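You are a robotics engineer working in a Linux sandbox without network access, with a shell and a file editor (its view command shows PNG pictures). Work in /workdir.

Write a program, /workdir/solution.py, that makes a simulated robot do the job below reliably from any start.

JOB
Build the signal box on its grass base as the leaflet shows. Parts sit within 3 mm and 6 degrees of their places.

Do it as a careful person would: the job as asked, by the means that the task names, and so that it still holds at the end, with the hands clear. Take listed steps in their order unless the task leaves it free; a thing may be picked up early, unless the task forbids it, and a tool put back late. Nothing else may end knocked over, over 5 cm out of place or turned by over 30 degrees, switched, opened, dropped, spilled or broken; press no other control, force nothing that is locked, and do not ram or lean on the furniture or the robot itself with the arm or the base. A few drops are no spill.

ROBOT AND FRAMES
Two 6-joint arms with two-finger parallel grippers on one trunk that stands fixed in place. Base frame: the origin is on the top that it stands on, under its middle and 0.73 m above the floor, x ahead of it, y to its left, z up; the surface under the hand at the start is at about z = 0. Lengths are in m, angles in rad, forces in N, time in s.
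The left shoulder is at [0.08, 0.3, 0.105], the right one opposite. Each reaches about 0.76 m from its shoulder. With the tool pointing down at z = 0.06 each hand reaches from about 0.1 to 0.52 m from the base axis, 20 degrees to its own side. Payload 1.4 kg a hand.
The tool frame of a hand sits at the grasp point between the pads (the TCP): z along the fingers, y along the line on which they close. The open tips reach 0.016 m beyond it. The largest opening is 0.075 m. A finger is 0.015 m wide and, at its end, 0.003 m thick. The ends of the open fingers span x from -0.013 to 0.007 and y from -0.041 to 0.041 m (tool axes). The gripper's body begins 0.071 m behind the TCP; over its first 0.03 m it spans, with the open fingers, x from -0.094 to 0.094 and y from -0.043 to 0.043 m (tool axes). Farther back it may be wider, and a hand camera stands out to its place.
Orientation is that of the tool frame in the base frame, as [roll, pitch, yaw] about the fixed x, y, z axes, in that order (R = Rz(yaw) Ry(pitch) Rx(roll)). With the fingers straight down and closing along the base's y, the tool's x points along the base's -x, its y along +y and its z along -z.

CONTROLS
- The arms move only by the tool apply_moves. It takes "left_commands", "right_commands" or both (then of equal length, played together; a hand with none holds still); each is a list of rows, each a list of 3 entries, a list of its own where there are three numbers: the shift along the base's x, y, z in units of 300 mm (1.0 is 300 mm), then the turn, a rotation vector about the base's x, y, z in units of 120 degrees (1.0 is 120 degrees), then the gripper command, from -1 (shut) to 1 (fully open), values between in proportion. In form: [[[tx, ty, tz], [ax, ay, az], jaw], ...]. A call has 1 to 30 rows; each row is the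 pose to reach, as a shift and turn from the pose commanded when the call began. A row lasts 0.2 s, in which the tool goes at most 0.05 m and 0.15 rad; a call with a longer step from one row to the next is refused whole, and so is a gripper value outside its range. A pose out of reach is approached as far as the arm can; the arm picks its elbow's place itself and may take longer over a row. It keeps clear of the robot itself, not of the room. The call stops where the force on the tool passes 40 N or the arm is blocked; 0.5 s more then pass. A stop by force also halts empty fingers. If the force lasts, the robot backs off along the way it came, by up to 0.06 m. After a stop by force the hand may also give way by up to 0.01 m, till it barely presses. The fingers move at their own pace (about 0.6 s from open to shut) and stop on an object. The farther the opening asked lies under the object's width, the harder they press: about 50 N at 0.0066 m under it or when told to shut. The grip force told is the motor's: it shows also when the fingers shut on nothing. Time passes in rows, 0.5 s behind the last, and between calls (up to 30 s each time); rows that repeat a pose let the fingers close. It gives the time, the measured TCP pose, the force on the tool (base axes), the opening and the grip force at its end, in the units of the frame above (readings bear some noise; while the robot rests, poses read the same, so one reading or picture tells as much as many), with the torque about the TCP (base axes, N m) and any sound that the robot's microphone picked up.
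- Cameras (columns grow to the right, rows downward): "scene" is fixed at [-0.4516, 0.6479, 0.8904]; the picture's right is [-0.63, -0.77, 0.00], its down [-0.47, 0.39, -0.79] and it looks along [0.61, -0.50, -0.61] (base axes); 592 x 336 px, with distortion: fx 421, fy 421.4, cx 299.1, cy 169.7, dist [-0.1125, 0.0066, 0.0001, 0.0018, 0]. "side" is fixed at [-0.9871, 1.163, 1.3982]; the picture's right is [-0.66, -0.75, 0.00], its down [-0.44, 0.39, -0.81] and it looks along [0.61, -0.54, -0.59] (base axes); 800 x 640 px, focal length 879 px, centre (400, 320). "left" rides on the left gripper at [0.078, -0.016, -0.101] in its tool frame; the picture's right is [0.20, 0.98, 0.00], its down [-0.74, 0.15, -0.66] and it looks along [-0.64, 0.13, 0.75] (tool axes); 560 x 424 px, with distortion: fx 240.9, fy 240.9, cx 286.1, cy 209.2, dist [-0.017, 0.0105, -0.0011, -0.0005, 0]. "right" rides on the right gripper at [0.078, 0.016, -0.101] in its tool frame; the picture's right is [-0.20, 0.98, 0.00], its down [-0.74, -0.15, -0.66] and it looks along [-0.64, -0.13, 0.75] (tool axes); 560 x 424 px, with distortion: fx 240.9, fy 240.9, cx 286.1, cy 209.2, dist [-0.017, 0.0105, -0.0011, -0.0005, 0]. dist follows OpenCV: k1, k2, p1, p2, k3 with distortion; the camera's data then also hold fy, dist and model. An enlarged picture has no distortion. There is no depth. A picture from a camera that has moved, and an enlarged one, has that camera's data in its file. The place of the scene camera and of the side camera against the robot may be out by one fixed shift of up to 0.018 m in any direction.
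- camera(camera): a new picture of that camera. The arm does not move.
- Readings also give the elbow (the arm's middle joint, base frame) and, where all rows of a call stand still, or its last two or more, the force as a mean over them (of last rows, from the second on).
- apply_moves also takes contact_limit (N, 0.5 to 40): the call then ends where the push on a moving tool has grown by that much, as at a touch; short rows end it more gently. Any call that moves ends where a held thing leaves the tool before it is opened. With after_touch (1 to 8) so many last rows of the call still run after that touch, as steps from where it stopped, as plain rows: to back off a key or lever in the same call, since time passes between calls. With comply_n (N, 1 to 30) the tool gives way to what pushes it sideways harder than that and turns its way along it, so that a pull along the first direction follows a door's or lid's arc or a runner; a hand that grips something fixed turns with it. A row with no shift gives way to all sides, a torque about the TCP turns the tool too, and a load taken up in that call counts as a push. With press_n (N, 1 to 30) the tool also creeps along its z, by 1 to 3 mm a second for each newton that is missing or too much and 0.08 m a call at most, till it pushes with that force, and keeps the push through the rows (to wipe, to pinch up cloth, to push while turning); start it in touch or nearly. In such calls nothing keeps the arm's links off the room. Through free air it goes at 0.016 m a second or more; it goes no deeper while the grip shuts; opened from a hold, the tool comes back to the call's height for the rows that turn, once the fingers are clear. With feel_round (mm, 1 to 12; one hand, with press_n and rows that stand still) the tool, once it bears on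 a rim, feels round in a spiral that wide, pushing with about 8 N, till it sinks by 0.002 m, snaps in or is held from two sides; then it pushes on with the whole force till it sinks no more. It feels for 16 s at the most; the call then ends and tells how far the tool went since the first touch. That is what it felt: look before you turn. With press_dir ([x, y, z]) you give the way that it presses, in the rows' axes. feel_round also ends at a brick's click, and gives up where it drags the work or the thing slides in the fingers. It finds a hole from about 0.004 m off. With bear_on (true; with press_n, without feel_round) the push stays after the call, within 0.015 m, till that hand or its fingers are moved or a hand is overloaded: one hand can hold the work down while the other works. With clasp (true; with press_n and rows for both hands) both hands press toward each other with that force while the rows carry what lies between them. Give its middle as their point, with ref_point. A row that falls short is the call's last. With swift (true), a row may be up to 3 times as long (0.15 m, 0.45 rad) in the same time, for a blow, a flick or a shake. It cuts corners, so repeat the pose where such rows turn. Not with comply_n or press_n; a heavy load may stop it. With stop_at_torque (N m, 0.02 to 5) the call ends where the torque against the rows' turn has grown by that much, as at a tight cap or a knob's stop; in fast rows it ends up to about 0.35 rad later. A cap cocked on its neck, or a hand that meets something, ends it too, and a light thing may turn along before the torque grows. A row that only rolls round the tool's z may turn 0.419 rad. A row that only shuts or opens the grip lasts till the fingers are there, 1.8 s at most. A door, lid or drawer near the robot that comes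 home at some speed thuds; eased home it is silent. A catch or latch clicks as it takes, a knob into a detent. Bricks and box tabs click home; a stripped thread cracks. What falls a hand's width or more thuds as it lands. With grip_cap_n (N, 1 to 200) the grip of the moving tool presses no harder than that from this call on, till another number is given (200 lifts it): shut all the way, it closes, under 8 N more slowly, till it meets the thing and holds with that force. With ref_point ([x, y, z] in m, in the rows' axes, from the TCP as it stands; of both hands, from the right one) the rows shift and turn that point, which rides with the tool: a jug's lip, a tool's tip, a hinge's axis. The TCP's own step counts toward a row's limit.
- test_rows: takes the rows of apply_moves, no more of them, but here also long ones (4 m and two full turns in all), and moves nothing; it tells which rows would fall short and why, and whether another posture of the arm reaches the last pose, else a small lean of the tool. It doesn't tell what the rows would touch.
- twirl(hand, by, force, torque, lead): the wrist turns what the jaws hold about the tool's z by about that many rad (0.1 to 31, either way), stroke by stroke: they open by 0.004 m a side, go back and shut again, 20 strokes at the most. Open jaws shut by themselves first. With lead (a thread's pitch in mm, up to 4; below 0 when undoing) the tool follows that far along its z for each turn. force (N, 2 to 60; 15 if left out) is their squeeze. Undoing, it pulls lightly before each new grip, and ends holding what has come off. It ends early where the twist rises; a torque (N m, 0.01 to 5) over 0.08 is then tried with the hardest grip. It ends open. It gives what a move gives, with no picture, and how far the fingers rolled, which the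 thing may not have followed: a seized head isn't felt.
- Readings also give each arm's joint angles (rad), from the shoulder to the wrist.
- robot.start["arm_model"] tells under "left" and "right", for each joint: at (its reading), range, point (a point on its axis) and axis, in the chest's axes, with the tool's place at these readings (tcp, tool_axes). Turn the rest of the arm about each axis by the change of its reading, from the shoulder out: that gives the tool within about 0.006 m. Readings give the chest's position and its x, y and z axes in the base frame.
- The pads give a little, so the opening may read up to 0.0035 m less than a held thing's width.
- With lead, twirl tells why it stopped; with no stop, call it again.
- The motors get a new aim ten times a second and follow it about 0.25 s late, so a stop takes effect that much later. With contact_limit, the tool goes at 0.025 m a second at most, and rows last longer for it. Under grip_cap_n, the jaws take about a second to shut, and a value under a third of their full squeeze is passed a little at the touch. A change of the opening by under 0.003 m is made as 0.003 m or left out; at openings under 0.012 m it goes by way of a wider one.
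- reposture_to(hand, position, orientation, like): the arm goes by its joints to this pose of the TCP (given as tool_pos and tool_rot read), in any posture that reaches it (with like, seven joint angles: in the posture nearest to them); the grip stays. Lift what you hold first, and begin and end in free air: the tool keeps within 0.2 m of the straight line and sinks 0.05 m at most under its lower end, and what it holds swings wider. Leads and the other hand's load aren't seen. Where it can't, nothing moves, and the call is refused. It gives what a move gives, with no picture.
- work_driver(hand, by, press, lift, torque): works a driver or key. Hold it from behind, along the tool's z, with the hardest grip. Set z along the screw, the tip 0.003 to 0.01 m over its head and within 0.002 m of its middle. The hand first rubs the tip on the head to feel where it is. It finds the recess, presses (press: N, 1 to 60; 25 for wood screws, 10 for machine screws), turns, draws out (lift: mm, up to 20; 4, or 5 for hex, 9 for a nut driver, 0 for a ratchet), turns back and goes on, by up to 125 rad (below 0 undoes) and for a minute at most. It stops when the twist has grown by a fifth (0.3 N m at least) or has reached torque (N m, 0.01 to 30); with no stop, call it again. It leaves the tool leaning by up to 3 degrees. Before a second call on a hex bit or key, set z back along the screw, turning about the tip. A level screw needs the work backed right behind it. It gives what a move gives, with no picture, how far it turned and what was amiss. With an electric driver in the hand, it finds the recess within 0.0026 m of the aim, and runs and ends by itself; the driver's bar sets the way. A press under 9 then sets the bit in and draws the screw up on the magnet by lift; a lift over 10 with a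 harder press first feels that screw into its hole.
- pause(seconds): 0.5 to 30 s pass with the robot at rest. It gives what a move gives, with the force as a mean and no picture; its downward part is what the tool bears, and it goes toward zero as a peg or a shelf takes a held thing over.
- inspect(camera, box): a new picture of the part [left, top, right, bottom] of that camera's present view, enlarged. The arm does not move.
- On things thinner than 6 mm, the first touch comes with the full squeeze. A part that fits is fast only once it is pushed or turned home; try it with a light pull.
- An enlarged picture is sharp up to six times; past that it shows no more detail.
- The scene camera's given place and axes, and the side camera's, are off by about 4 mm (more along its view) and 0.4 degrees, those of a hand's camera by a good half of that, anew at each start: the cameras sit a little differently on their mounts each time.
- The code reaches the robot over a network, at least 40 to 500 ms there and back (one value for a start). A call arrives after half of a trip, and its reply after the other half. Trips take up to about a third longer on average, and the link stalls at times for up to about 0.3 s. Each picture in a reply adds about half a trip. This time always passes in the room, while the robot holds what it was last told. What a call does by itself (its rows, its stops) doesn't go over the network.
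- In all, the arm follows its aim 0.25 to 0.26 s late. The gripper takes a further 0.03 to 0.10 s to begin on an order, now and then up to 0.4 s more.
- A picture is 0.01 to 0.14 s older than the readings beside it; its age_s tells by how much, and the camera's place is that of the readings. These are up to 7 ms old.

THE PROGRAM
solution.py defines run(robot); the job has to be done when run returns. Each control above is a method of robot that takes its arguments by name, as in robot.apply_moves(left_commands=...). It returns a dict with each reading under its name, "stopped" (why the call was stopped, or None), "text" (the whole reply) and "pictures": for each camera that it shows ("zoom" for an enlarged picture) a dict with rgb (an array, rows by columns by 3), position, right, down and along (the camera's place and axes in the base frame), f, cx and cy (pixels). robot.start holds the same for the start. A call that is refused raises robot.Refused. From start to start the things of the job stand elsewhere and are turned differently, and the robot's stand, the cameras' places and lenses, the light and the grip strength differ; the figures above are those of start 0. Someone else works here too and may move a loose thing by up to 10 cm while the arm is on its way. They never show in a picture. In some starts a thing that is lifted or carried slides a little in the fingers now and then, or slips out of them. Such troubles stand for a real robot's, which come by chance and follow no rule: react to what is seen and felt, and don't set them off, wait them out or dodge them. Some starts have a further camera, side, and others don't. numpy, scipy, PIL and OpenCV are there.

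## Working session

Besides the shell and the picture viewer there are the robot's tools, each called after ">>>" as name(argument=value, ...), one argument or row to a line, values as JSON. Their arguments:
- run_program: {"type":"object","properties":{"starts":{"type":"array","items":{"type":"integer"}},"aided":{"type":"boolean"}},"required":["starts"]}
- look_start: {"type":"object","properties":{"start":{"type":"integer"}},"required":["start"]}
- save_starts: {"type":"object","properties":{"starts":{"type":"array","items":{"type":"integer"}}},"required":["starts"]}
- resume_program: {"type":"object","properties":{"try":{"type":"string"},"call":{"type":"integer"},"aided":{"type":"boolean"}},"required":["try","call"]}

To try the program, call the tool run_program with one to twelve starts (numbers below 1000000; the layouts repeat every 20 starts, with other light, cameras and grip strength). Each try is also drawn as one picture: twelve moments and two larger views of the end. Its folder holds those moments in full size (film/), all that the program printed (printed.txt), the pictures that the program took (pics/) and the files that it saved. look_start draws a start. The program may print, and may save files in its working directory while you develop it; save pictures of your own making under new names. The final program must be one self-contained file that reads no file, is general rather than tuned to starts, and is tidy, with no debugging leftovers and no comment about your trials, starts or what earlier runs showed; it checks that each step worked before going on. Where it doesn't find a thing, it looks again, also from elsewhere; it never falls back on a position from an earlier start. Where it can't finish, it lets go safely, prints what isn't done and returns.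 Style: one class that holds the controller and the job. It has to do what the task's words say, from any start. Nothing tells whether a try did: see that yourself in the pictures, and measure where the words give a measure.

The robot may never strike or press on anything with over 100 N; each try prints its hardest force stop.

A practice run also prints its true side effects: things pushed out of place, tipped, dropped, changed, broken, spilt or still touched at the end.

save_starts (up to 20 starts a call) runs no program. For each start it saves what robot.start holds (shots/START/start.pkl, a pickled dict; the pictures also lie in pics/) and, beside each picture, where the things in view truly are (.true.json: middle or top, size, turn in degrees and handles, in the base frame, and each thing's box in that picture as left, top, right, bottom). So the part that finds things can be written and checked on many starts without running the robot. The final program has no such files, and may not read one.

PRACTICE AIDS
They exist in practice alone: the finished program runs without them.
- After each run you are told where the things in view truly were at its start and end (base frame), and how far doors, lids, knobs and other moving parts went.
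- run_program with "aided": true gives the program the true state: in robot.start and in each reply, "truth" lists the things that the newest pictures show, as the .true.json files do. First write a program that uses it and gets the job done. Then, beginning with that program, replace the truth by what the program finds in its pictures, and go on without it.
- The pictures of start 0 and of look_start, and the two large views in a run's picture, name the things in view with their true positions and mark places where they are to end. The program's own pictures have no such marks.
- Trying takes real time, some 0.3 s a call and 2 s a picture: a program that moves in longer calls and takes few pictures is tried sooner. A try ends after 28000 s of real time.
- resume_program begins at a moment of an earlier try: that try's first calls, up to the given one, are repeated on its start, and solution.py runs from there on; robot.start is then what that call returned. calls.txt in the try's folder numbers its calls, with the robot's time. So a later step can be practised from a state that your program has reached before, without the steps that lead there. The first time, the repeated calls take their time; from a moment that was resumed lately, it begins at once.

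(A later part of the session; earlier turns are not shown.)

```bash
cd /workdir && sed -n 1,300p src/f_job.py
```

```text
# ---------------------------------------------------------------- the job

SURE = 0.5                    # the share of a thing's edges that must fit for it to count as seen
STRADDLE, RELEASE = 0.014, 0.009    # how much wider than a part the fingers open to take it and to let it go
SEARCH_ORDER = ("base", "roof", "cabin", "floor", "window wall", "long wall", "stairs", "door wall", "short wall",
                "levers", "chimney", "butt", "stove")


class Builder:
    """Builds the signal box. A step that goes wrong raises RuntimeError, and the part is tried afresh."""

    def __init__(self, robot):
        self.robot, self.reading = robot, dict(robot.start)
        self.rng = np.random.default_rng(0)
        self.table = paint_table()
        self.kit = make_kit()
        self.board = make_board()
        self.things = {**self.kit, "first board": self.board, "second board": self.board}
        self.grasps = lru_cache(None)(lambda name: grasps_of(self.kit[name]))
        self.misses, self.setbacks = dict.fromkeys(self.kit, 0), dict.fromkeys(self.kit, 0)
        self.width = 0
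        self.q = {hand: joints_for(inv(SHOULDER[hand]) @ self.read(hand)) for hand in HANDS}
        self.jaw = dict.fromkeys(HANDS, WIDEST)
        self.errors = {hand: USUAL_ERRORS.copy() for hand in HANDS}
        self.mount = {hand: inv(self.read(hand)) @ prepare(robot.start["pictures"][hand]).told for hand in HANDS}
        self.pose = {EYE[hand]: self.mount[hand] for hand in HANDS}
        self.parent = {EYE[hand]: hand for hand in HANDS}
        blocks = {**dict.fromkeys(HANDS, np.diag(ARM_DEVIATIONS ** 2)), **dict.fromkeys(self.pose, spread(1.5, 0.25)),
                  **dict.fromkeys(self.things, np.zeros((6, 6)))}
        ends = np.cumsum([len(block) for block in blocks.values()])
        self.slot = {key: slice(end - len(blocks[key]), end) for key, end in zip(blocks, ends)}
        self.cov = block_diag(*blocks.values())
        self.views = []
        self.ground, self.front, self.sides = 0.09, 0.5, (-0.38, 0.65)

    # ---- what is where: one Kalman filter over the arms' errors, the cameras' mounts and the things

    def read(self, hand):
        return pose(self.reading[hand + "_tool_pos"], Rotation.from_euler("xyz", self.reading[hand + "_tool_rot"]).as_rotvec())

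    def known(self):
        return [name for name in self.things if name in self.pose]

    def where(self, key):
        if key in HANDS:
            return true_links(key, self.q[key], self.errors[key])[-1]
        return np.eye(4) if key is None else self.where(self.parent[key]) @ self.pose[key]

    def locate(self, key):
        """The pose of a hand, camera or thing, and how it changes with the filter's state."""
        J = np.zeros((6, len(self.cov)))
        if key in HANDS:
            tools = true_links(key, self.q[key], self.errors[key] + 1e-5 * np.eye(25, 24, -1))[:, -1]
            J[:, self.slot[key]] = (inv(tools[0]) @ tools[1:])[:, [0, 1, 2, 2, 0, 1], [3, 3, 3, 1, 2, 0]].T / 1e-5
        elif key is not None:
            J = adjoint(inv(self.pose[key])) @ self.locate(self.parent[key])[1]
            J[:, self.slot[key]] += np.eye(6)
        return self.where(key), J

    def relate(self, viewer, key):
        """Like locate, as seen from another hand, camera or thing."""
        (A, JA), (B, JB) = self.locate(viewer), self.locate(key)
        return inv(A) @ B, JB - adjoint(inv(B) @ A) @ JA

    def assume(self, name, T, covariance):
        slot = self.slot[name]
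        self.pose[name], self.parent[name] = T, None
        self.cov[slot], self.cov[:, slot] = 0, 0
        self.cov[slot, slot] = covariance

    def attach(self, name, parent):
        """From now on the thing moves with that hand or thing, or with nothing."""
        change = np.eye(len(self.cov))
        self.pose[name], change[self.slot[name]] = self.relate(parent, name)
        self.parent[name], self.cov = parent, change @ self.cov @ change.T

    def loosen(self, name, covariance):
        self.cov[self.slot[name], self.slot[name]] += covariance

    def doubt(self, name):
        """How a thing may have shifted unnoticed: in the fingers, in its seat or on the table."""
        if self.parent[name] in HANDS:
            return about(inv(self.pose[name]) @ at(z=8), spread((5, 0.3, 5), (0.7, 8, 0.7)))
        middle = pose(self.things[name].middle, twist_of(inv(self.where(name)))[3:])
        return about(middle, spread(1.5, 2) if self.parent[name] else spread((6, 6, 0.5), (0.5, 0.5, 5)))

    def correct(self, viewer, name, seen, information):
        """Takes in a measured pose of a thing, given with its information."""
        total = np.zeros(len(self.cov))
        for _ in range(2):
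            T, H = self.relate(viewer, name)
            gain = self.cov @ H.T @ np.linalg.solve(np.eye(6) + information @ H @ self.cov @ H.T, information)
            step = gain @ (twist_of(inv(T) @ seen) + H @ total) - total
            total += step
            for hand in HANDS:
                self.errors[hand] += step[self.slot[hand]]
            for key in self.pose:
                self.pose[key] = self.pose[key] @ nudge(step[self.slot[key]])
        self.cov -= gain @ H @ self.cov
        self.cov = (self.cov + self.cov.T) / 2

    def posture(self, joints):
        """Notes the arms' joint readings; a joint's play is forgotten as it turns."""
        for hand, q in joints.items():
            kept = np.exp(-np.maximum(np.abs(q - self.q[hand]) - 3e-4, 0) / 0.3)
            play = np.arange(len(self.cov))[self.slot[hand]][18:]
            self.errors[hand][18:] *= kept
            self.cov[play] *= kept[:, None]
            self.cov[:, play] *= kept
            self.cov[play, play] += (1 - kept ** 2) * PLAY ** 2
            self.q[hand] = q

    # ---- looking

    def snap(self, hand, window=None):
        """A picture from a hand's camera: all of it, or a window enlarged."""
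        if window is None:
            view = prepare(self.robot.camera(camera=hand)["pictures"][hand])
        else:
            view = prepare(self.robot.inspect(camera=hand, box=[int(v) for v in window])["pictures"]["zoom"])
        self.posture({hand: joints_for(inv(SHOULDER[hand]) @ view.told @ inv(self.mount[hand]))})
        view.hand, view.table, view.q = hand, self.table, dict(self.q)
        view.grippers = {h: gripper(h, round(self.reading[h + "_opening"] / MM)) for h in HANDS}
        arms = np.concatenate([self.arm_balls(h, self.q[h])[:14 if h != hand else 9] for h in HANDS] + [MAST])
        view.arms = behind_balls(view, carry(inv(self.where(EYE[hand])), arms[:, :3]), arms[:, 3])
        return view

    def window(self, hand, points):
        """The part of a hand camera's picture that holds some points."""
        lens = self.robot.start["pictures"][hand]
        size, seen = np.array(lens["rgb"].shape[1::-1]), carry(inv(self.where(EYE[hand])), points)
        px = np.clip(seen[:, :2] / np.maximum(seen[:, 2:], MM) * lens["f"] + (lens["cx"], lens["cy"]), 0, size)
        span = size * np.clip(((np.ptp(px, axis=0) + 24) / size).max(), 1 / 6, 0.75)
        corner = np.clip((px.min(0) + px.max(0) - span) / 2, 0, size - span)
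        return *corner, *(corner + span)

    def scene(self, view, without=None):
        """All that is known, as the view's camera should see it."""
        camera = inv(self.where(EYE[view.hand]))
        return ([(self.things[name], camera @ self.where(name)) for name in self.known() if name != without]
                + [(view.grippers[hand], camera @ self.where(hand)) for hand in HANDS])

    def measure(self, view, name):
        """Fits a known thing to a view and learns from it. True if it is there, False if not, None if the view can't tell."""
        thing, eye, others = self.things[name], EYE[view.hand], self.scene(view, name)
        T, H = self.relate(eye, name)
        noise = about(pose(thing.middle, twist_of(inv(T))[3:]),
                      spread((0.25, 0.25, 0.3 + 0.1 * norm(T[:3, 3]) / norm(thing.half)), 0.15))
        prior = H @ self.cov @ H.T + noise
        due = outline(view, [(thing, T)] + others, [1.3, 3], 300).contrast.sum()
        if due < 16:
            return None
        fit = align(view, [(thing, T)] + others, prior, self.rng)
        if not fit or fit.quality < 0.65:
            wider = align(view, [(thing, T)] + others, prior + self.doubt(name), self.rng)
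            fit = wider if wider and wider.quality > (fit.quality + 0.12 if fit else 0) else fit
        if not fit or fit.quality < SURE:
            return False if due > 40 and (not fit or fit.quality < 0.3) else None
        information = np.linalg.solve(np.eye(6) + 0.3 * fit.information @ noise, 0.3 * fit.information)
        miss = twist_of(inv(T) @ fit.pose)
        if miss @ np.linalg.solve(np.eye(6) + information @ H @ self.cov @ H.T, information) @ miss > 25:
            self.loosen(name, self.doubt(name))
        self.correct(eye, name, fit.pose, information)
        return True

    def observe(self, hand, points=None):
        """Takes a picture, of all or round some points, and measures the parts in it. Returns those that it shows."""
        view = self.snap(hand, None if points is None else self.window(hand, points))
        shown = []
        for name in filter(self.pose.__contains__, self.kit):
            there = self.measure(view, name)
            if there is not None:
                self.misses[name] = 0 if there else self.misses[name] + 1
            if there:
                shown.append(name)
        return shown

    def recall(self, view):
        """Notes, from all that has been learnt since, where a kept view was taken and what stood round it."""
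        self.posture(view.q)
        view.camera = self.where(EYE[view.hand])
        view.around = self.scene(view)

    def likeness(self, name, T, views, most):
        """The share of a thing's edges that fit a guess at its pose, in the views that show it best."""
        thing = self.things[name]
        scenes = [[(thing, inv(view.camera) @ T)] + view.around for view in views]
        counts = np.array([outline(view, scene, [1.3, 3], 2000).contrast.sum() for view, scene in zip(views, scenes)])
        fitting, due = 0, 20
        for i in np.argsort(-counts)[:min(most, (counts >= 12).sum())]:
            fit = align(views[i], scenes[i], about(pose(thing.middle), spread(3, 2.5 if name == "base" else 0.1 / norm(thing.half))), self.rng)
            weights = np.where(fit.edge.contrast, 1, 0.5) if fit else np.ones(counts[i])
            fitting, due = fitting + (weights @ fit.fits if fit else 0), due + weights.sum()
        return fitting / due

    def search(self, name, views):
        """The pose at which a part best fits the views, on any side and anywhere, and how well."""
        thing = self.things[name]
        found = [T for rest in thing.rests for T in guesses(thing, rest, views, self.rng)[:4]]
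        if not found:
            return None, 0
        found = sorted(found, key=lambda T: -self.likeness(name, T, views, 2))[:2]
        found += [T @ pose(thing.middle) @ at(yaw=180) @ pose(-thing.middle) for T in found if len(thing.turns) == 1]
        likenesses = [self.likeness(name, T, views, 6) for T in found]
        return found[np.argmax(likenesses)], max(likenesses)

    def adopt(self, name, T, views):
        """Takes a pose for a part's and refines it, and the arms' errors with it, in the views."""
        thing = self.things[name]
        if name == "base":
            T, doubt = raised(T, -T[2, 3]), spread((30, 30, 0.3), (0.1, 0.1, 10))
        else:
            doubt = spread(4, (0.7, 0.7, 0.2 / norm(thing.half)))
        self.assume(name, T, about(pose(thing.middle, twist_of(inv(T))[3:]), doubt))
        self.misses[name] = 0
        for view in views:
            self.posture(view.q)
            self.measure(view, name)

    def uncover(self, views):
        for view in views:
            self.recall(view)
            view.free = ~(view.arms | off_table(view) | covered(view, [entry for entry in view.around + [(FEET, inv(view.camera))]
                                                                        if entry[0] is not self.board]))

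    def find(self, names):
        """Searches the kept views for parts. Returns those not found, each with the likeliest pose if there is one."""
        missing = {}
        self.uncover(self.views)
        for name in sorted(names, key=SEARCH_ORDER.index):
            T, likeness = self.search(name, self.views)
            if likeness < SURE:
                missing[name] = T if likeness > 0.3 else None
                continue
            self.adopt(name, T, self.views)
            for view in self.views:
                self.recall(view)
                view.free &= ~covered(view, [(self.things[name], inv(view.camera) @ self.where(name))])
        self.take({})
        return missing

    def seek(self, missing):
        """Looks for parts till all are found: near their likely poses, and all over the table."""
        for attempt in range(8):
            if not missing:
                return
            hints = [T[:3, 3] for T in missing.values() if T is not None and attempt % 3 != 2]
            areas = [(hint, (0.1, 0.1)) for hint in hints] or [((0.3, y), (0.22, 0.3)) for y in both(0.25)]
            for middle, half in areas:
                hand = "left" if middle[1] > 0.06 else "right"
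                self.park(OTHER[hand])
                for _ in range(2):
                    self.scout(hand, middle, half)
            missing = self.find(missing)
        if missing:
            raise RuntimeError("can't find the " + ", ".join(missing))

    def survey(self):
        """Looks over the table, tunes both arms on the base, and finds the parts and their boards."""
        for hand in HANDS:
            self.park(hand)
        for hand in HANDS:
            side = np.sign(SHOULDER[hand][1, 3])
            for middle, half in [((0.3, 0), (0.1, 0.12))] * 2 + [((0.3, 0.23 * side), (0.21, 0.32))] * 5:
                self.scout(hand, middle, half)
            self.park(hand)
        self.uncover(self.views)
        self.views.sort(key=lambda view: -(view.free & (self.table[view.cells.ravel(), PAINT["grass"]] > 1)).sum() / view.f ** 2)
        for view in self.views[:6]:
            T, likeness = self.search("base", [view])
            if likeness > SURE:
                self.adopt("base", T, self.views)
                del self.pose["base"]
                break
        self.seek(self.find(self.kit))
        self.uncover(self.views)
        for board, names in (("first board", ("window wall", "short wall", "floor", "levers")), ("second board", ("roof", "cabin", "stairs"))):
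            T, _ = board_round(np.mean([self.where(name)[:3, 3] for name in names], 0), self.views, self.rng)
            self.assume(board, T, 0)
        self.take({})
        self.ground = 0
        self.front = max(carry(self.where(name), self.things[name].box)[:, 0].max() for name in self.known()) + 0.015
        self.sides = min(self.where(name)[1, 3] for name in ("first board", "second board")) - 0.26, 0.75

    # ---- moving

    def solve(self, hand, tools):
        """The joint readings at which the tool truly has these poses."""
        errors = self.errors[hand]
        q = joints_for(inv(SHOULDER[hand] @ nudge(errors[:6])) @ tools)
        return q - bend(q - errors[6:12], errors)

    def load(self, hand):
        return next((name for name in self.known() if self.parent[name] == hand), None)

    def arm_balls(self, hand, q):
        return balls(true_links(hand, q, self.errors[hand]))
```

```bash
cd /workdir && sed -n 300,620p src/f_job.py
```

```text
    def room(self, hand, q, opening=None, others=None, without=None):
        """The clearance of an arm, and of what it holds, at several joint readings."""
        frames = true_links(hand, q, self.errors[hand])
        tools, spheres, load = frames[:, -1], balls(frames), self.load(hand)
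        movers = [(gripper(hand, round((opening or self.reading[hand + "_opening"]) / MM)), tools)]
        if load and load != without:
            movers.append((self.things[load].solid, tools @ self.pose[load]))
        middles, radii = spheres[:, 4:14, :3], spheres[0, 4:14, 3]
        others = self.arm_balls(OTHER[hand], self.q[OTHER[hand]]) if others is None else others
        gaps = [ball_gap(spheres[:, 2:], np.r_[others, MAST]) - 0.01, ball_gap(spheres[:, 14:], spheres[:, :6]) + 0.01]
        for points, radius in [(middles, radii)] + [(carry(poses, shape.corners.reshape(-1, 3) if shape is not movers[0][0] else shape.probes), 0)
                                                    for shape, poses in movers]:
            x, y, z = np.moveaxis(points, -1, 0)
            fences = [z - self.ground, 0.9 * (self.front + 0.4 * z - x), y - self.sides[0], self.sides[1] - y]
            gaps.append((np.min(fences, 0) - radius).min(1))
        for name in self.known():
            if name not in (load, without):
                solid, T = self.things[name].solid, self.where(name)
                gaps += [gap(shape, poses, solid, T) for shape, poses in movers]
                gaps.append((nearness(solid, carry(inv(T), middles)) - radii).min(1))
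        return np.min(gaps, 0)

    def take(self, reply):
        self.reading.update(reply)
        self.posture({hand: joints_for(inv(SHOULDER[hand]) @ self.read(hand)) for hand in HANDS})

    def play(self, hand, poses, **options):
        """Runs through tool poses as they are read. Each call starts from the pose reached, which makes up for lag."""
        for first in range(0, len(poses), 30):
            start = poses[first - 1] if first else self.read(hand)
            rows = [[((T[:3, 3] - start[:3, 3]) / 0.3).tolist(), (twist_of(T @ inv(start))[3:] / (120 * DEG)).tolist(),
                     2 * self.jaw[hand] / WIDEST - 1] for T in poses[first:first + 30]]
            self.take(self.robot.apply_moves(**{hand + "_commands": rows}, **options))
            if self.reading["stopped"]:
                raise RuntimeError(f"the {hand} arm was stopped: {self.reading['stopped']}")

    def follow(self, hand, path, pace):
        """Runs along joint readings, easing in and out, at no more than the given way in each row."""
        tools = links(path)[:, -1]
        turns = Rotation.from_matrix(tools[1:, :3, :3] @ tools[:-1, :3, :3].transpose(0, 2, 1)).magnitude()
        way = np.r_[0, np.cumsum(np.maximum(norm(np.diff(tools[:, :3, 3], axis=0)) / pace, turns / 0.13) + 1e-9)]
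        share = np.linspace(0, 1, int(1.5 * way[-1]) + 2)[1:]
        q = np.stack([np.interp(way[-1] * share ** 2 * (3 - 2 * share), way, angles) for angles in path.T], 1)
        self.play(hand, SHOULDER[hand] @ links(np.r_[q, q[-1:]])[:, -1])

    def travel(self, hand, goal):
        """Goes by the joints to a posture, over or round whatever is in the way."""
        start = self.q[hand]
        ends = self.room(hand, np.array([start, goal]))
        for attempt in range(80):
            detours = (self.rng.normal(size=(2, 6)) * attempt / 150 + np.array([0, -1, 0, 0.5, 0, 0]) * min(attempt, 8) / 16)
            stops = [start, *np.clip(np.array([start, goal]) + detours, LIMITS[0] + 0.03, LIMITS[1] - 0.03), goal]
            path = np.concatenate([np.linspace(a, b, 2 + int(norm((b - a) * (3, 3, 2, 2, 1, 1)) / 0.15)) for a, b in zip(stops, stops[1:])])
            tips = links(path)[:, -1, :3, 3]
            needed = np.minimum(0.02, np.minimum(ends[0] + 0.15 * norm(tips - tips[0]), ends[1] + 0.15 * norm(tips - tips[-1])))
            if (self.room(hand, path) > needed - 0.002).all():
                return self.follow(hand, path, 0.025 if self.load(hand) else 0.04)
        raise RuntimeError(f"the {hand} arm has no free way")

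    def vantages(self, hand, points, near, far):
        """Joint readings at which the hand's camera looks at some of these points, and its poses there."""
        count = 6000
        turns = Rotation.from_euler("ZYZ", self.rng.uniform((0, 105, 0), (360, 175, 360), (count, 3)), degrees=True)
        cameras = (pose(self.rng.choice(points, count), turns.as_rotvec())
                   @ pose(np.outer(self.rng.uniform(near, far, count), (0, 0, -1)), self.rng.uniform((-0.45, -0.35, 0), (-0.25, 0.35, 0), (count, 3))))
        q = self.solve(hand, cameras @ inv(self.pose[EYE[hand]]))
        good = np.flatnonzero(leeway(q) > 0.08)[:400]
        return q[good], cameras[good]

    def scout(self, hand, middle, half):
        """Takes pictures that show as much of an area as can be from a new side, and keeps them for searching."""
        points = np.c_[np.clip(middle[:2] + self.rng.uniform(-1, 1, (200, 2)) * half, (0.08, -SIDE), (FRONT, SIDE)), np.full(200, 0.02)]
        q, cameras = self.vantages(hand, points, 0.2, 0.38)
        shown, sights = coverage(cameras, points)
        novelty = np.ones(shown.shape)
        for view in self.views:
            shown_before, sights_before = coverage(view.told, points)
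            novelty *= np.sqrt(1 - shown_before * np.maximum(0.4, 1 - norm(sights - sights_before)) + 1e-3)
        merit = (shown * novelty).sum(1) * (self.room(hand, q) > 0.025)
        if merit.any():
            self.travel(hand, q[merit.argmax()])
            self.views += [self.snap(hand, window) for window in ((0, 0, 300, 225), (260, 0, 560, 225))]

    def reach(self, hand, target, pace=0.01):
        """Goes straight to a true tool pose."""
        start = self.where(hand)
        twist = twist_of(inv(start) @ target)
        path = self.solve(hand, start @ nudge(np.linspace(0, 1, 8)[:, None] * twist))
        if leeway(path[-1]) < -0.02:
            raise RuntimeError(f"a pose is out of the {hand} arm's reach")
        self.follow(hand, path, pace)

    def settle(self, hand, target, pace=0.01):
        """Like reach, and then takes out what the soft joints have left."""
        for _ in range(4):
            self.reach(hand, target, pace)
            miss = twist_of(inv(self.where(hand)) @ target)
            if norm(miss[:3]) < 0.4 * MM and norm(miss[3:]) < 0.3 * DEG:
                return

    def park(self, hand):
        rest = np.array([0.1 * np.sign(SHOULDER[hand][1, 3]), -0.45, 1.6, 1.3, 0, 0])
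        if np.abs(self.q[hand] - rest).max() > 0.1:
            self.travel(hand, rest)

    def set_jaw(self, hand, opening):
        self.jaw[hand] = float(np.clip(opening, 0, WIDEST))
        self.play(hand, [self.read(hand)] * 3)

    # ---- planning

    def seats(self, name):
        thing = self.things[name]
        return self.where(thing.on) @ thing.place @ thing.turns

    def spots(self, name):
        """Free places on the table or on a board at which a part can be set down to be taken anew."""
        thing, count = self.things[name], 1500
        rests = np.array([raised(rest, -carry(rest, thing.solid.probes)[:, 2].min()) for rest in thing.rests[:1 + (name in ("butt", "stove", "chimney"))]])
        poses = level_poses(self.rng.uniform((0.15, -0.4, 0, -np.pi), (0.47, 0.4, 0, np.pi), (count, 4))) @ self.rng.choice(rests, count)
        inside = (np.abs(carry(inv(self.where("second board")) @ poses, thing.box)[..., :2]) < self.board.half[:2] - 0.008).all((1, 2))
        poses = raised(poses, 8 * MM * inside)
        free = np.ones(count, bool)
        for other in set(self.known()) - {name}:
            free &= gap(thing.solid, raised(poses, 0.015 * (inside & (other == "second board"))), self.things[other].solid, self.where(other)) > 0.012
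        return poses[free][:120]

    def strain(self, hand, tools, lift):
        """A quick cost of tool poses that are reached from above: their lean, and the joints' nearness to their limits."""
        flat = tools.reshape(-1, 4, 4)
        cost = np.full(len(flat), np.inf)
        i = np.flatnonzero(flat[:, 2, 2] < -0.35)
        slack = np.minimum(leeway(self.solve(hand, flat[i])), leeway(self.solve(hand, raised(flat[i], lift))))
        i, slack = i[slack > 0.03], slack[slack > 0.03]
        above = (flat[i, 2, :3] @ gripper(hand, 30).probes.T).min(1) + flat[i, 2, 3] > 1.5 * MM
        cost[i] = np.where(above, (np.arccos(-flat[i, 2, 2].clip(-1)) / 0.6) ** 2 + (np.maximum(0.25 - slack, 0) / 0.15) ** 2, np.inf)
        return cost.reshape(tools.shape[:-2])

    def tightness(self, hand, tool, opening, lift, without):
        """The cost of too little room at a tool pose and above it."""
        room = self.room(hand, self.solve(hand, raised(tool, np.array([0, 0.25, 0.5, 1]) * lift)), opening, MAST, without).min()
        return (max(0, 4 * MM - room) / (2 * MM)) ** 2 if room > 0.8 * MM else np.inf

    def headroom(self, name, T):
        """How far a part is lifted from a pose, or starts above it."""
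        near_seat = name in self.kit and self.things[name].on in self.pose and apart(self.things[name], T, self.seats(name)).min() < 0.06
        return 0.02 + self.things[name].entry if near_seat else 0.04

    def transfer(self, name, source, goals, extra=0):
        """The best hand, grasp and goal for one move of a part; with no source, it is held already."""
        if source is None:
            hands, tools, widths, costs = [self.parent[name]], inv(self.pose[name])[None], [self.width], np.zeros(1)
        else:
            hands, (tools, widths, costs) = HANDS, self.grasps(name)
            costs = costs + self.rng.exponential(0.4 * self.setbacks[name] + 1e-3, len(costs))
        lift, options = self.headroom(name, goals[0]), []
        for hand in hands:
            picks = costs if source is None else costs + self.strain(hand, source @ tools, self.headroom(name, source))
            usable = np.flatnonzero(picks < np.inf)
            totals = picks[usable, None] + self.strain(hand, goals @ tools[usable, None], lift) + extra
            for g, row in zip(usable, totals):
                options += [(row[goal], hand, g, goal) for goal in np.argsort(row)[:4 if source is not None else 40] if row[goal] < np.inf]
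        best, at_source = SimpleNamespace(cost=np.inf), {}
        for cost, hand, g, goal in sorted(options)[:1500]:
            if cost > best.cost - 0.2:
                break
            if (hand, g) not in at_source:
                at_source[hand, g] = 0 if source is None else self.tightness(
                    hand, source @ tools[g], widths[g] + STRADDLE, self.headroom(name, source), None)
            cost += at_source[hand, g]
            if cost < best.cost:
                cost += self.tightness(hand, goals[goal] @ tools[g], widths[g] + RELEASE, lift, name)
            if cost < best.cost:
                best = SimpleNamespace(cost=cost, hand=hand, grasp=tools[g], width=widths[g], goal=goal)
        return best

    def plan(self, name):
        """How to get a part to its seat: at once, or by way of a spot where it is taken anew."""
        source = None if self.parent[name] in HANDS else self.where(name)
        best = self.transfer(name, source, self.seats(name))
        best.spot = None
        if best.cost < 9:
            return best
        spots, (tools, _, costs) = self.spots(name), self.grasps(name)
        onward = np.full(len(spots), np.inf)
        for hand in HANDS:
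            seating = costs + self.strain(hand, self.seats(name) @ tools[:, None], self.headroom(name, self.seats(name)[0])).min(1)
            usable = np.argsort(seating)[:400]
            onward = np.minimum(onward, (seating[usable] + self.strain(hand, spots[:, None] @ tools[usable], 0.04)).min(1))
        for _ in range(6):
            first = self.transfer(name, source, spots, onward)
            if first.cost >= best.cost:
                break
            first.spot = spots[first.goal]
            first.cost += self.imagine(name, first.spot) - onward[first.goal] + 2
            onward[first.goal] = np.inf
            best = min(best, first, key=lambda option: option.cost)
        if best.cost == np.inf:
            raise RuntimeError(f"no way to take the {name} to its place")
        return best

    def imagine(self, name, T):
        """What it would cost to seat a part if it stood at another pose."""
        now = self.pose[name], self.parent[name]
        self.pose[name], self.parent[name] = T, None
        cost = self.transfer(name, T, self.seats(name)).cost
        self.pose[name], self.parent[name] = now
        return cost

    def station(self, hand, name, goal):
        """Takes the other hand's camera to where it best sees the held part go in."""
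        watcher, thing = OTHER[hand], self.things[name]
        tools = raised(goal @ inv(self.pose[name]), np.array([0, thing.entry, self.headroom(name, goal) + 0.03]))
        worker = self.arm_balls(hand, np.r_[self.solve(hand, tools), [self.q[hand]]])
        points = carry(raised(goal, np.array([0, thing.entry])), self.rng.choice(thing.edge.points, 40)).reshape(-1, 3)
        q, cameras = self.vantages(watcher, points, 0.16, 0.45)
        free = np.flatnonzero(self.room(watcher, q, others=worker.reshape(-1, 4)) > 0.03)[:60]
        scene = [(self.things[n].solid, self.where(n)) for n in self.known() if n != name] + [(gripper(hand, round(self.width / MM)), tools[1])]
        own = (tools[1] @ self.pose[EYE[hand]])[:3, 3] - points.mean(0)
        merits = []
        for camera in cameras[free]:
            seen, sight = carry(inv(camera), points), camera[:3, 3] - points.mean(0)
            depth = cast([(shape, inv(camera) @ T) for shape, T in scene], seen[:, :2] / seen[:, 2:])[0]
            shown = (depth > seen[:, 2] - 2 * MM) & (coverage(camera, points)[0] > 0) & ~blocked(carry(inv(camera), worker[1, :14, :3]), worker[1, :14, 3], seen[:, :2] / seen[:, 2:])
            merits.append(shown.mean() * (0.3 + norm(np.cross(own, sight)) / norm(own) / norm(sight)) / norm(sight) ** 0.5)
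        if merits:
            self.travel(watcher, q[free[np.argmax(merits)]])

    # ---- handling

    def surroundings(self, name, poses, margin):
        thing = self.things[name]
        return carry(np.array(poses), thing.box + np.sign(thing.box - thing.middle) * margin).reshape(-1, 3)

    def check(self, hand, name):
        """Measures a part in an enlarged picture, and gives it up as lost if it isn't there."""
        shown = name in self.observe(hand, self.surroundings(name, [self.where(name)], 0.008))
        if not shown and self.misses[name]:
            raise RuntimeError(f"the {name} is not where it was")
        return shown

    def pick(self, name, plan):
        hand, lift = plan.hand, self.headroom(name, self.where(name))
        self.park(OTHER[hand])
        self.jaw[hand] = min(WIDEST, plan.width + 0.04)
        hover = raised(self.where(name) @ plan.grasp, lift)
        self.travel(hand, self.solve(hand, hover))
        self.observe(hand)
        self.check(hand, name)
        self.jaw[hand] = plan.width + STRADDLE
        self.settle(hand, raised(self.where(name) @ plan.grasp, 0.7 * lift))
        self.check(hand, name)
        self.reach(hand, raised(self.where(name) @ plan.grasp, 3 * MM))
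        self.settle(hand, self.where(name) @ plan.grasp)
        self.set_jaw(hand, 0)
        self.width = plan.width
        if not -4 * MM < self.reading[hand + "_opening"] - plan.width < 2 * MM or self.reading[hand + "_opening"] < 0.5 * MM:
            raise RuntimeError(f"the fingers missed the {name}")
        self.attach(name, hand)
        self.loosen(name, about(inv(self.pose[name]), spread(1, 1.5)))
        self.reach(hand, raised(self.where(hand), lift), 0.006)
        self.check(hand, name)

    def watch(self, hand, name, goal):
        """Measures the held part and what is round its goal, with both hands' cameras."""
        points = self.surroundings(name, [self.where(name), goal], 0.015)
        return [self.observe(eye, points) for eye in (hand, OTHER[hand])]

    def put(self, name, plan):
        hand, thing = plan.hand, self.things[name]
        entry = thing.entry if plan.spot is None else 0

        def goal(height=0):
            return raised(self.seats(name)[plan.goal] if plan.spot is None else plan.spot, height)

        self.station(hand, name, goal())
        self.travel(hand, self.solve(hand, goal(self.headroom(name, goal())) @ inv(self.pose[name])))
        self.observe(hand)
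        self.watch(hand, name, goal())
        for _ in range(5):
            self.settle(hand, goal(entry + 3 * MM) @ inv(self.pose[name]))
            self.watch(hand, name, goal())
            if apart(thing, self.where(name), goal(entry + 3 * MM)) < 0.7 * MM:
                break
        for height in np.arange(entry + MM, 0, -2.5 * MM):
            self.reach(hand, goal(height) @ inv(self.pose[name]))
        self.settle(hand, goal() @ inv(self.pose[name]))
        self.watch(hand, name, goal())
        self.set_jaw(hand, self.width + RELEASE)
        self.attach(name, "base" if plan.spot is None else None)
        self.loosen(name, about(pose(thing.middle), spread(0.7, 1)))
        self.reach(hand, raised(self.where(hand), self.headroom(name, goal())))
        self.watch(hand, name, goal())

    def seated(self, name):
        if name not in self.pose or self.parent[name] in HANDS:
            return False
        miss = [twist_of(inv(seat) @ self.where(name)) for seat in self.seats(name)]
        return any(norm(m[:3]) < 2.5 * MM and norm(m[3:5 if self.things[name].round else 6]) < 4.5 * DEG for m in miss)

    def fit(self, name):
        if self.parent[name] not in HANDS:
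            self.pick(name, self.plan(name))
        self.put(name, self.plan(name))

    def build(self):
        self.survey()
        for name in list(self.kit)[1:]:
            for _ in range(3):
                if not self.seated(name):
                    self.fit(name)
        for hand in HANDS:
            self.park(hand)
```

```bash
cd /workdir && for f in dev/lib.py dev/rec.py dev/opts.py dev/devtail.py dev/fake.py dev/t19.py dev/t16.py dev/mk.sh dev/mkdev.sh; do echo "#### $f"; cat $f; done; head -c 2500 lst.txt
```

```text
#### dev/lib.py
import pickle,sys,os,json,time,glob
SRC=[f for f in ('a_math','b_col','b_geo','c_parts','d_vis','e_arm','f_job') if os.path.exists(f'/workdir/src/{f}.py')]
for f in SRC: exec(compile(open(f'/workdir/src/{f}.py').read(),f'/workdir/src/{f}.py','exec'))
np.set_printoptions(precision=2,suppress=True,linewidth=200)
def toolof(r,h):
    T=pose(r[h+'_tool_pos']); T[:3,:3]=Rotation.from_euler('xyz',r[h+'_tool_rot']).as_matrix(); return T
def sheet(ims,cols,name='a'):
    ims=list(ims); ims+=[np.zeros_like(ims[0])]*(-len(ims)%cols)
    cv2.imwrite(f'/workdir/pics/{name}.png',np.vstack([np.hstack(ims[i:i+cols]) for i in range(0,len(ims),cols)])[...,::-1])
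NAMES={'signal box base':'base','brick staircase':'stairs','window wall':'window wall','long plain wall':'long wall','door wall':'door wall','short plain wall':'short wall','cabin floor':'floor','lever frame':'levers','iron stove':'stove','glazed cabin':'cabin','slate roof':'roof','brick chimney':'chimney','water butt':'butt','signal box roof board':'rboard','signal box wall board':'wboard'}
def rec(run): return pickle.load(open(glob.glob(f'/workdir/runs/{run}*/rec.pkl')[0],'rb'))
def true_of(t):
    """middle, yaw, tilt -> pose (upright things only are exact)"""
    T=pose(turn=(0,0,t['yaw']*DEG))@pose(turn=(0,t['tilt']*DEG,0)); T[:3,3]=np.array(t['centre'])-T[:3,2]*t['size'][2]/2
    return T@at(yaw=90) if 'board' in t['name'] else T
def truths(R):
    tr={}
    for r in [R['start']]+[r for n,k,r in R['log']]:
        for t in r.get('truth',[]):
            if t['name'] in NAMES: tr[NAMES[t['name']]]=t
    return tr
def err(thing,T,t):
    """middle error mm, yaw error deg, tilt error"""
    d=(T[:3,3]+T[:3,2]*t['size'][2]/2-t['centre'])*1000; tilt=np.degrees(np.arccos(np.clip(T[2,2],-1,1)))
    if t['tilt']>30: return np.r_[d,0,tilt-t['tilt']]
    p=360/len(thing.turns); yaw=np.degrees(np.arctan2(T[1,0],T[0,0]))-t['yaw']-90*('board' in t['name'])
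    return np.r_[d,0 if thing.round else (yaw+p/2)%p-p/2,tilt-t['tilt']]
class Stub:
    def __init__(s,start): s.start=start
    def camera(s,camera): return s.reply
def replay(run):
    R=rec(run); st=Stub(R['start']); b=Builder(st)
    for n,k,r in R['log']:
        if n=='apply_moves': b.take(r)
        if n=='camera': st.reply=r; b.views.append(b.snap(k['camera']))
    return b,truths(R)
RUNS='010_start21 010_start26 011_start20 011_start23 011_start25 011_start29 011_start32 011_start33 011_start35'.split()
#### dev/rec.py

import pickle, time, traceback
np.set_printoptions(precision=2, suppress=True, linewidth=200)
class Rec:
    def __init__(s, robot):
        s.r, s.start, s.Refused, s.log, s.truth = robot, robot.start, robot.Refused, [], {t['name']: t for t in robot.start.get('truth', [])}
    def __getattr__(s, name):
        def call(**k):
            r = getattr(s.r, name)(**k)
            s.truth.update({t['name']: t for t in r.get('truth', [])})
            s.log.append((name, k, r)); return r
        return call
    def save(s):
        pickle.dump(dict(start=s.start, log=s.log), open('rec.pkl', 'wb'))
#### dev/opts.py
CHEAT=True; VERBOSE=True; TRACE=('pick','put','seek','set_jaw')
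def main(b): b.build()
#### dev/devtail.py

NAMES={'signal box base':'base','brick staircase':'stairs','window wall':'window wall','long plain wall':'long wall','door wall':'door wall','short plain wall':'short wall','cabin floor':'floor','lever frame':'levers','iron stove':'stove','glazed cabin':'cabin','slate roof':'roof','brick chimney':'chimney','water butt':'butt'}
def true_of(t):
    T=pose(turn=(0,0,t['yaw']*DEG))@pose(turn=(0,t['tilt']*DEG,0)); T[:3,3]=np.array(t['centre'])-T[:3,2]*t['size'][2]/2; return T
class Dev(Builder):
    def __init__(s,r):
        s.out=open('log.txt','w',buffering=1); s.depth=0; s.meas=[]; super().__init__(r)
    def say(s,*a): print('%4d %3d'%(s.reading.get('time',0),len(s.robot.log)),' '*s.depth,*a,file=s.out)
    def truth(s): return {NAMES[n]:t for n,t in s.robot.truth.items() if n in NAMES}
    def measure(s,view,name):
        r=super().measure(view,name)
        if r is not None: s.meas.append(name.split()[0]+('' if r else '(MISS)'))
        return r
    def observe(s,hand,points=None):
        s.meas=[]; r=super().observe(hand,points); s.say('obs',hand[0],'wide' if points is None else 'zoom',' '.join(s.meas)); return r
    def search(s,name,views):
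        T,l=super().search(name,views); t=s.truth().get(name); e=None
        if t and T is not None: e=np.r_[(T[:3,3]+T[:3,2]*t['size'][2]/2-t['centre'])*1000,(np.degrees(np.arctan2(T[1,0],T[0,0]))-t['yaw']+180/len(s.kit[name].turns))%(360/len(s.kit[name].turns))-180/len(s.kit[name].turns)]
        s.say('search',name,round(l,2),None if e is None else e.round())
        if CHEAT and t and t['tilt']<30 and len(views)>1 and (e is None or l<SURE or abs(e).max()>25):
            s.say('CHEAT',name); return true_of(t),1
        return T,l
    def plan(s,name):
        t=time.process_time(); p=super().plan(name); G=s.where(name)@p.grasp
        s.say('plan',name,p.hand,'cost %.1f'%p.cost,'spot' if p.spot is not None else 'seat',(p.grasp[:3,3]*1000).round(),'dir',p.grasp[:3,2],'w',p.width,'%.1fs'%(time.process_time()-t)); return p
    def reach(s,hand,target,pace=0.01):
        super().reach(hand,target,pace); m=twist_of(s.where(hand)@inv(target)); d=(s.where(hand)-target)[:3,3]*1000
        if VERBOSE: s.say('reach z %.1f'%(target[2,3]*1000),d.round(1),np.degrees(m[3:]).round(1),'F',np.array(s.reading[hand+'_ft_force']),'op %.1f'%(s.reading[hand+'_opening']*1000))
    def watch(s,hand,name,goal):
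        r=super().watch(hand,name,goal); s.rel(name); return r
    def rel(s,name):
        th=s.kit[name]; m=min((twist_of(inv(x)@s.where(name)) for x in s.seats(name)),key=lambda m:norm(m[3:])); tr=s.truth(); x=''
        if name in tr and 'base' in tr:
            a=(inv(true_of(tr['base']))@np.r_[tr[name]['centre'],1])[:3]*1000; b=(inv(s.where('base'))@s.where(name)@[0,0,tr[name]['size'][2]/2,1])[:3]*1000; x='true %s est-true %s tilt %s'%(a.round(1),(b-a).round(1),tr[name]['tilt'])
        s.say('  rel',name,(m[:3]*1000).round(1),np.degrees(m[3:]).round(1),x)
def traced(n):
    f=getattr(Dev,n)
    def g(s,*a,**k):
        s.say('>',n,*[x if isinstance(x,str) else '' for x in a]); s.depth+=1
        try: return f(s,*a,**k)
        except RuntimeError as e: s.say('!!',e); raise
        finally: s.depth-=1
    setattr(Dev,n,g)
for n in TRACE: traced(n)
def run(robot):
    r=Rec(robot); b=Dev(r); t=time.process_time()
    try: main(b)
    except Exception: print(traceback.format_exc()[-700:])
    print('cpu %d'%(time.process_time()-t),'seated',sum(b.seated(n) for n in list(b.kit)[1:] if b.kit[n].on in b.pose))
    r.save()
#### dev/fake.py
from lib import *
class Fake:
    """kinematic stand-in without pictures"""
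    class Refused(Exception): pass
    def __init__(s,start): s.start=start; s.T={h:toolof(start,h) for h in HANDS}; s.n=0
    def apply_moves(s,**k):
        r={'stopped':None,'time':0}
        for h in HANDS:
            rows=k.get(h+'_commands')
            if rows:
                P=np.array([[0,0,0]]+[x[0] for x in rows])*.3; R=Rotation.from_rotvec(np.array([[0,0,0]]+[x[1] for x in rows])*120*DEG)
                assert norm(np.diff(P,axis=0)).max()<.05 and (R[1:]*R[:-1].inv()).magnitude().max()<.15
                s.T[h][:3,3]+=P[-1]; s.T[h][:3,:3]=R[-1].as_matrix()@s.T[h][:3,:3]; s.n+=len(rows); r[h+'_opening']=(rows[-1][2]+1)/2*.075
            r[h+'_tool_pos']=s.T[h][:3,3].copy(); r[h+'_tool_rot']=Rotation.from_matrix(s.T[h][:3,:3]).as_euler('xyz')
        return r
    def camera(s,camera):
        p=dict(s.start['pictures'][camera]); C=s.T[camera]@inv(toolof(s.start,camera))@frame(p['position'],p['right'],p['down'],p['along'])
        p.update(position=C[:3,3],right=C[:3,0],down=C[:3,1],along=C[:3,2]); print(camera,s.T[camera][:3,3],C[:3,3],s.n); return {'pictures':{camera:p}}
if __name__=='__main__':
  for n in(0,1):
    t=time.time(); f=Fake(pickle.load(open(f'/workdir/shots/{n}/start.pkl','rb'))); b=Builder(f); print(time.time()-t); b.survey(); print(time.time()-t,f.T['left'][:3,3])
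#### dev/t19.py
from fake import *
def world(n):
    tr={}
    for f in glob.glob(f'/workdir/shots/{n}/pics/*.true.json'):
        j=json.load(open(f))
        for t in (j if isinstance(j,list) else j['things']):
            if t['name'] in NAMES: tr[NAMES[t['name']]]=t
    b=Builder(Fake(pickle.load(open(f'/workdir/shots/{n}/start.pkl','rb'))))
    for k,t in tr.items():
        if 'board' in k: b.assume({'wboard':'first board','rboard':'second board'}[k],true_of(t),0)
        else: b.assume(k,true_of(t),0)
    b.ground=0; b.front=max(carry(b.where(k),b.things[k].box)[:,0].max() for k in b.known())+.015; b.sides=b.where('second board')[1,3]-.26,.75
    return b
if __name__=='__main__':
  for n in map(int,sys.argv[1:]):
    b=world(n); out=[]; t0=time.time()
    for name in list(b.kit)[1:]:
        if name in b.pose:
            try: p=b.plan(name); out.append('%s%s%.0f'%(p.hand[0],'' if p.spot is None else 'S',p.cost))
            except RuntimeError as e: out.append('XX')
        else: out.append('?')
        b.assume(name,b.seats(name)[0],0)
    print('%2d'%n,' '.join('%5s'%o for o in out),'%.0fs'%(time.time()-t0),flush=True)
#### dev/t16.py
from lib import *
for run in [RUNS[int(i)] for i in sys.argv[1:]]:
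    b,tr=replay(run); print(run); t0=time.time()
    for v in b.views: b.recall(v); v.free=~(covered(v,b.scene(v)+[(FEET,inv(v.camera))])|v.arms|off_table(v))
    grass=lambda v:-((v.table[v.cells.ravel(),PAINT['grass']]>1)&v.free).sum()
    b.views.sort(key=grass)
    for name in ['base','roof','cabin','floor','window wall','long wall','stairs','door wall','short wall','levers','chimney','butt','stove']:
        t=time.time(); F=b.search(name,b.views[:1] if name=='base' else b.views); th=b.things[name]
        if not F: print(name,'none'); continue
        T,q=max(F,key=lambda f:f[1]); tt=tr[name]
        s=' '.join('%s%.0f'%('*' if (abs(e:=err(th,T,tt))<(30 if name=='base' else 10)).all() else '',q*100) for T,q in F)
        if name=='base': T[2,3]=0
        b.assume(name,T,about(pose(th.middle,twist_of(inv(T))[3:]),spread((30,30,.5),(.1,.1,10)) if name=='base' else spread(3,(.5,.5,3))))
        ms=''
        for v in b.views:
            b.posture(v.q); ms+={True:'+',False:'-',None:'.'}[b.measure(v,name)]
        for v in b.views:
            b.recall(v)
            if name=='base': v.free=~(covered(v,b.scene(v)+[(FEET,inv(v.camera))])|v.arms|off_table(v))
            v.free&=~covered(v,[(th,inv(v.camera)@b.where(name))])
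        e=err(th,b.where(name),tt)
        if abs(e).max()>9 or q<.65 or '-' in ms: print('  %-12s'%name,s,ms,e.round(1),'%.1fs'%(time.time()-t))
    for k,ns in(('wboard',('window wall','floor','short wall','levers')),('rboard',('roof','cabin','stairs'))):
        T,c=board_round(np.mean([b.where(n)[:3,3] for n in ns],0),b.views,b.rng); print(k,(T[:2,3]-tr[k]['centre'][:2])*1000,round(np.degrees(twist_of(T)[5])-tr[k]['yaw']-90,1),round(c,2),round(time.time()-t0))
#### dev/mk.sh
#!/bin/bash
# usage: mk.sh tail.py  -> solution.py
cd /workdir; cat src/a_math.py src/b_col.py src/b_geo.py src/c_parts.py src/d_vis.py src/e_arm.py src/f_job.py $1 > solution.py; python3 -m py_compile solution.py && wc -l solution.py
#### dev/mkdev.sh
#!/bin/bash
cd /workdir; cat dev/rec.py dev/opts.py dev/devtail.py > dev/tail.py; dev/mk.sh dev/tail.py
-- 0 [0.3997, 0.2963, 0.1301] [0.3993, -0.2973, 0.1305] {'scene': ((336, 592), [-0.45, 0.65, 0.89], 421.0), 'right': ((424, 560), [0.32, -0.28, 0.23], 240.9), 'left': ((424, 560), [0.32, 0.28, 0.23], 240.9), 'side': ((640, 800), [-0.99, 1.16, 1.4], 879.2)}
   brick chimney            [0.428, -0.366, 0.027] [0.014, 0.014, 0.038] 160.0 0 [0.008, 0.046] 
   brick staircase          [0.407, -0.414, 0.047] [0.022, 0.086, 0.078] -88.0 0 [0.008, 0.086] 
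   cabin floor              [0.262, 0.277, 0.025] [0.124, 0.076, 0.033] -87.0 0 [0.008, 0.041] 
   door wall                [0.414, 0.193, 0.035] [0.055, 0.005, 0.054] 0.0 0 [0.008, 0.062] 
   glazed cabin             [0.399, -0.263, 0.03] [0.124, 0.076, 0.044] -26.0 0 [0.008, 0.052] 
   iron stove               [0.327, 0.345, 0.025] [0.015, 0.015, 0.033] -27.0 0 [0.008, 0.041] 
   lever frame              [0.312, 0.157, 0.023] [0.056, 0.014, 0.03] -96.0 0 [0.008, 0.038] 
   long plain wall          [0.442, 0.287, 0.035] [0.103, 0.005, 0.054] -90.0 0 [0.008, 0.062] 
   short plain wall         [0.414, 0.143, 0.035] [0.055, 0.005, 0.054] 0.0 0 [0.008, 0.062] 
   signal box base          [0.298, -0.044, 0.035] [0.204, 0.132, 0.07] -161.0 0 [0.0, 0.07] 
   signal box leaflet       [0.628, -0.07, 0.133] [0.42, 0.193, 0.265] -89.0 0 [0.0, 0.265] 
   signal box roof board    [0.333, -0.328, 0.013] [0.25, 0.31, 0.026] -88.0 0 [0.0, 0.026] 
   signal box wall board    [0.334, 0.235, 0.013] [0.25, 0.31, 0.026] -90.0 0 [0.0, 0.026] 
   slate roof               [0.242, -0.288, 0.028] [0.136, 0.088, 0.04] -171.0 0 [0.008, 0.048] 
   water butt               [0.271, -0.443, 0.021] [0.019, 0.019, 0.026] 151.0 0 [0.008, 0.034] 
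   window wall              [0.389, 0.287, 0.035] [0.103, 0.005, 0.054] -90.0 0 [0.008, 0.062] 
-- 1 [0.1789, 0.529, 0.1336] [0.3993, -0.2961, 0.1332] {'scene': ((336, 592), [0.56, 0.79, 0.72], 375.2), 'right': ((424, 560), [0.32, -0.28, 0.23], 240.9), 'left': ((424, 560), [0.1, 0.51, 0.23], 240.9), 'side': ((640, 800), [-0.02, 0.02, 1.07], 693.4)}
   brick chimney            [0.45, -0.269, 0.019] [0.014, 0.014, 0.038] 180.0 0 [0.0, 0.038] 
   brick staircase          [0.354, -0.253, 0.047] [0.022, 0.086, 0.078] -90.0 0 [0.008, 0.086] 
   cabin floor              [0.212, 0.427, 0.025] [0.124, 0.076, 0.033] -87.0 0 [0.008, 0.041] 
   door wall                [0.364, 0.343, 0.035] [0.055, 0.005, 0.054] 0.0 0 [0.008, 0.062] 
   glazed cabin             [0.346, -0.106, 0.03] [0.124, 0.076, 0.044] 141.0 0 [0.0
```

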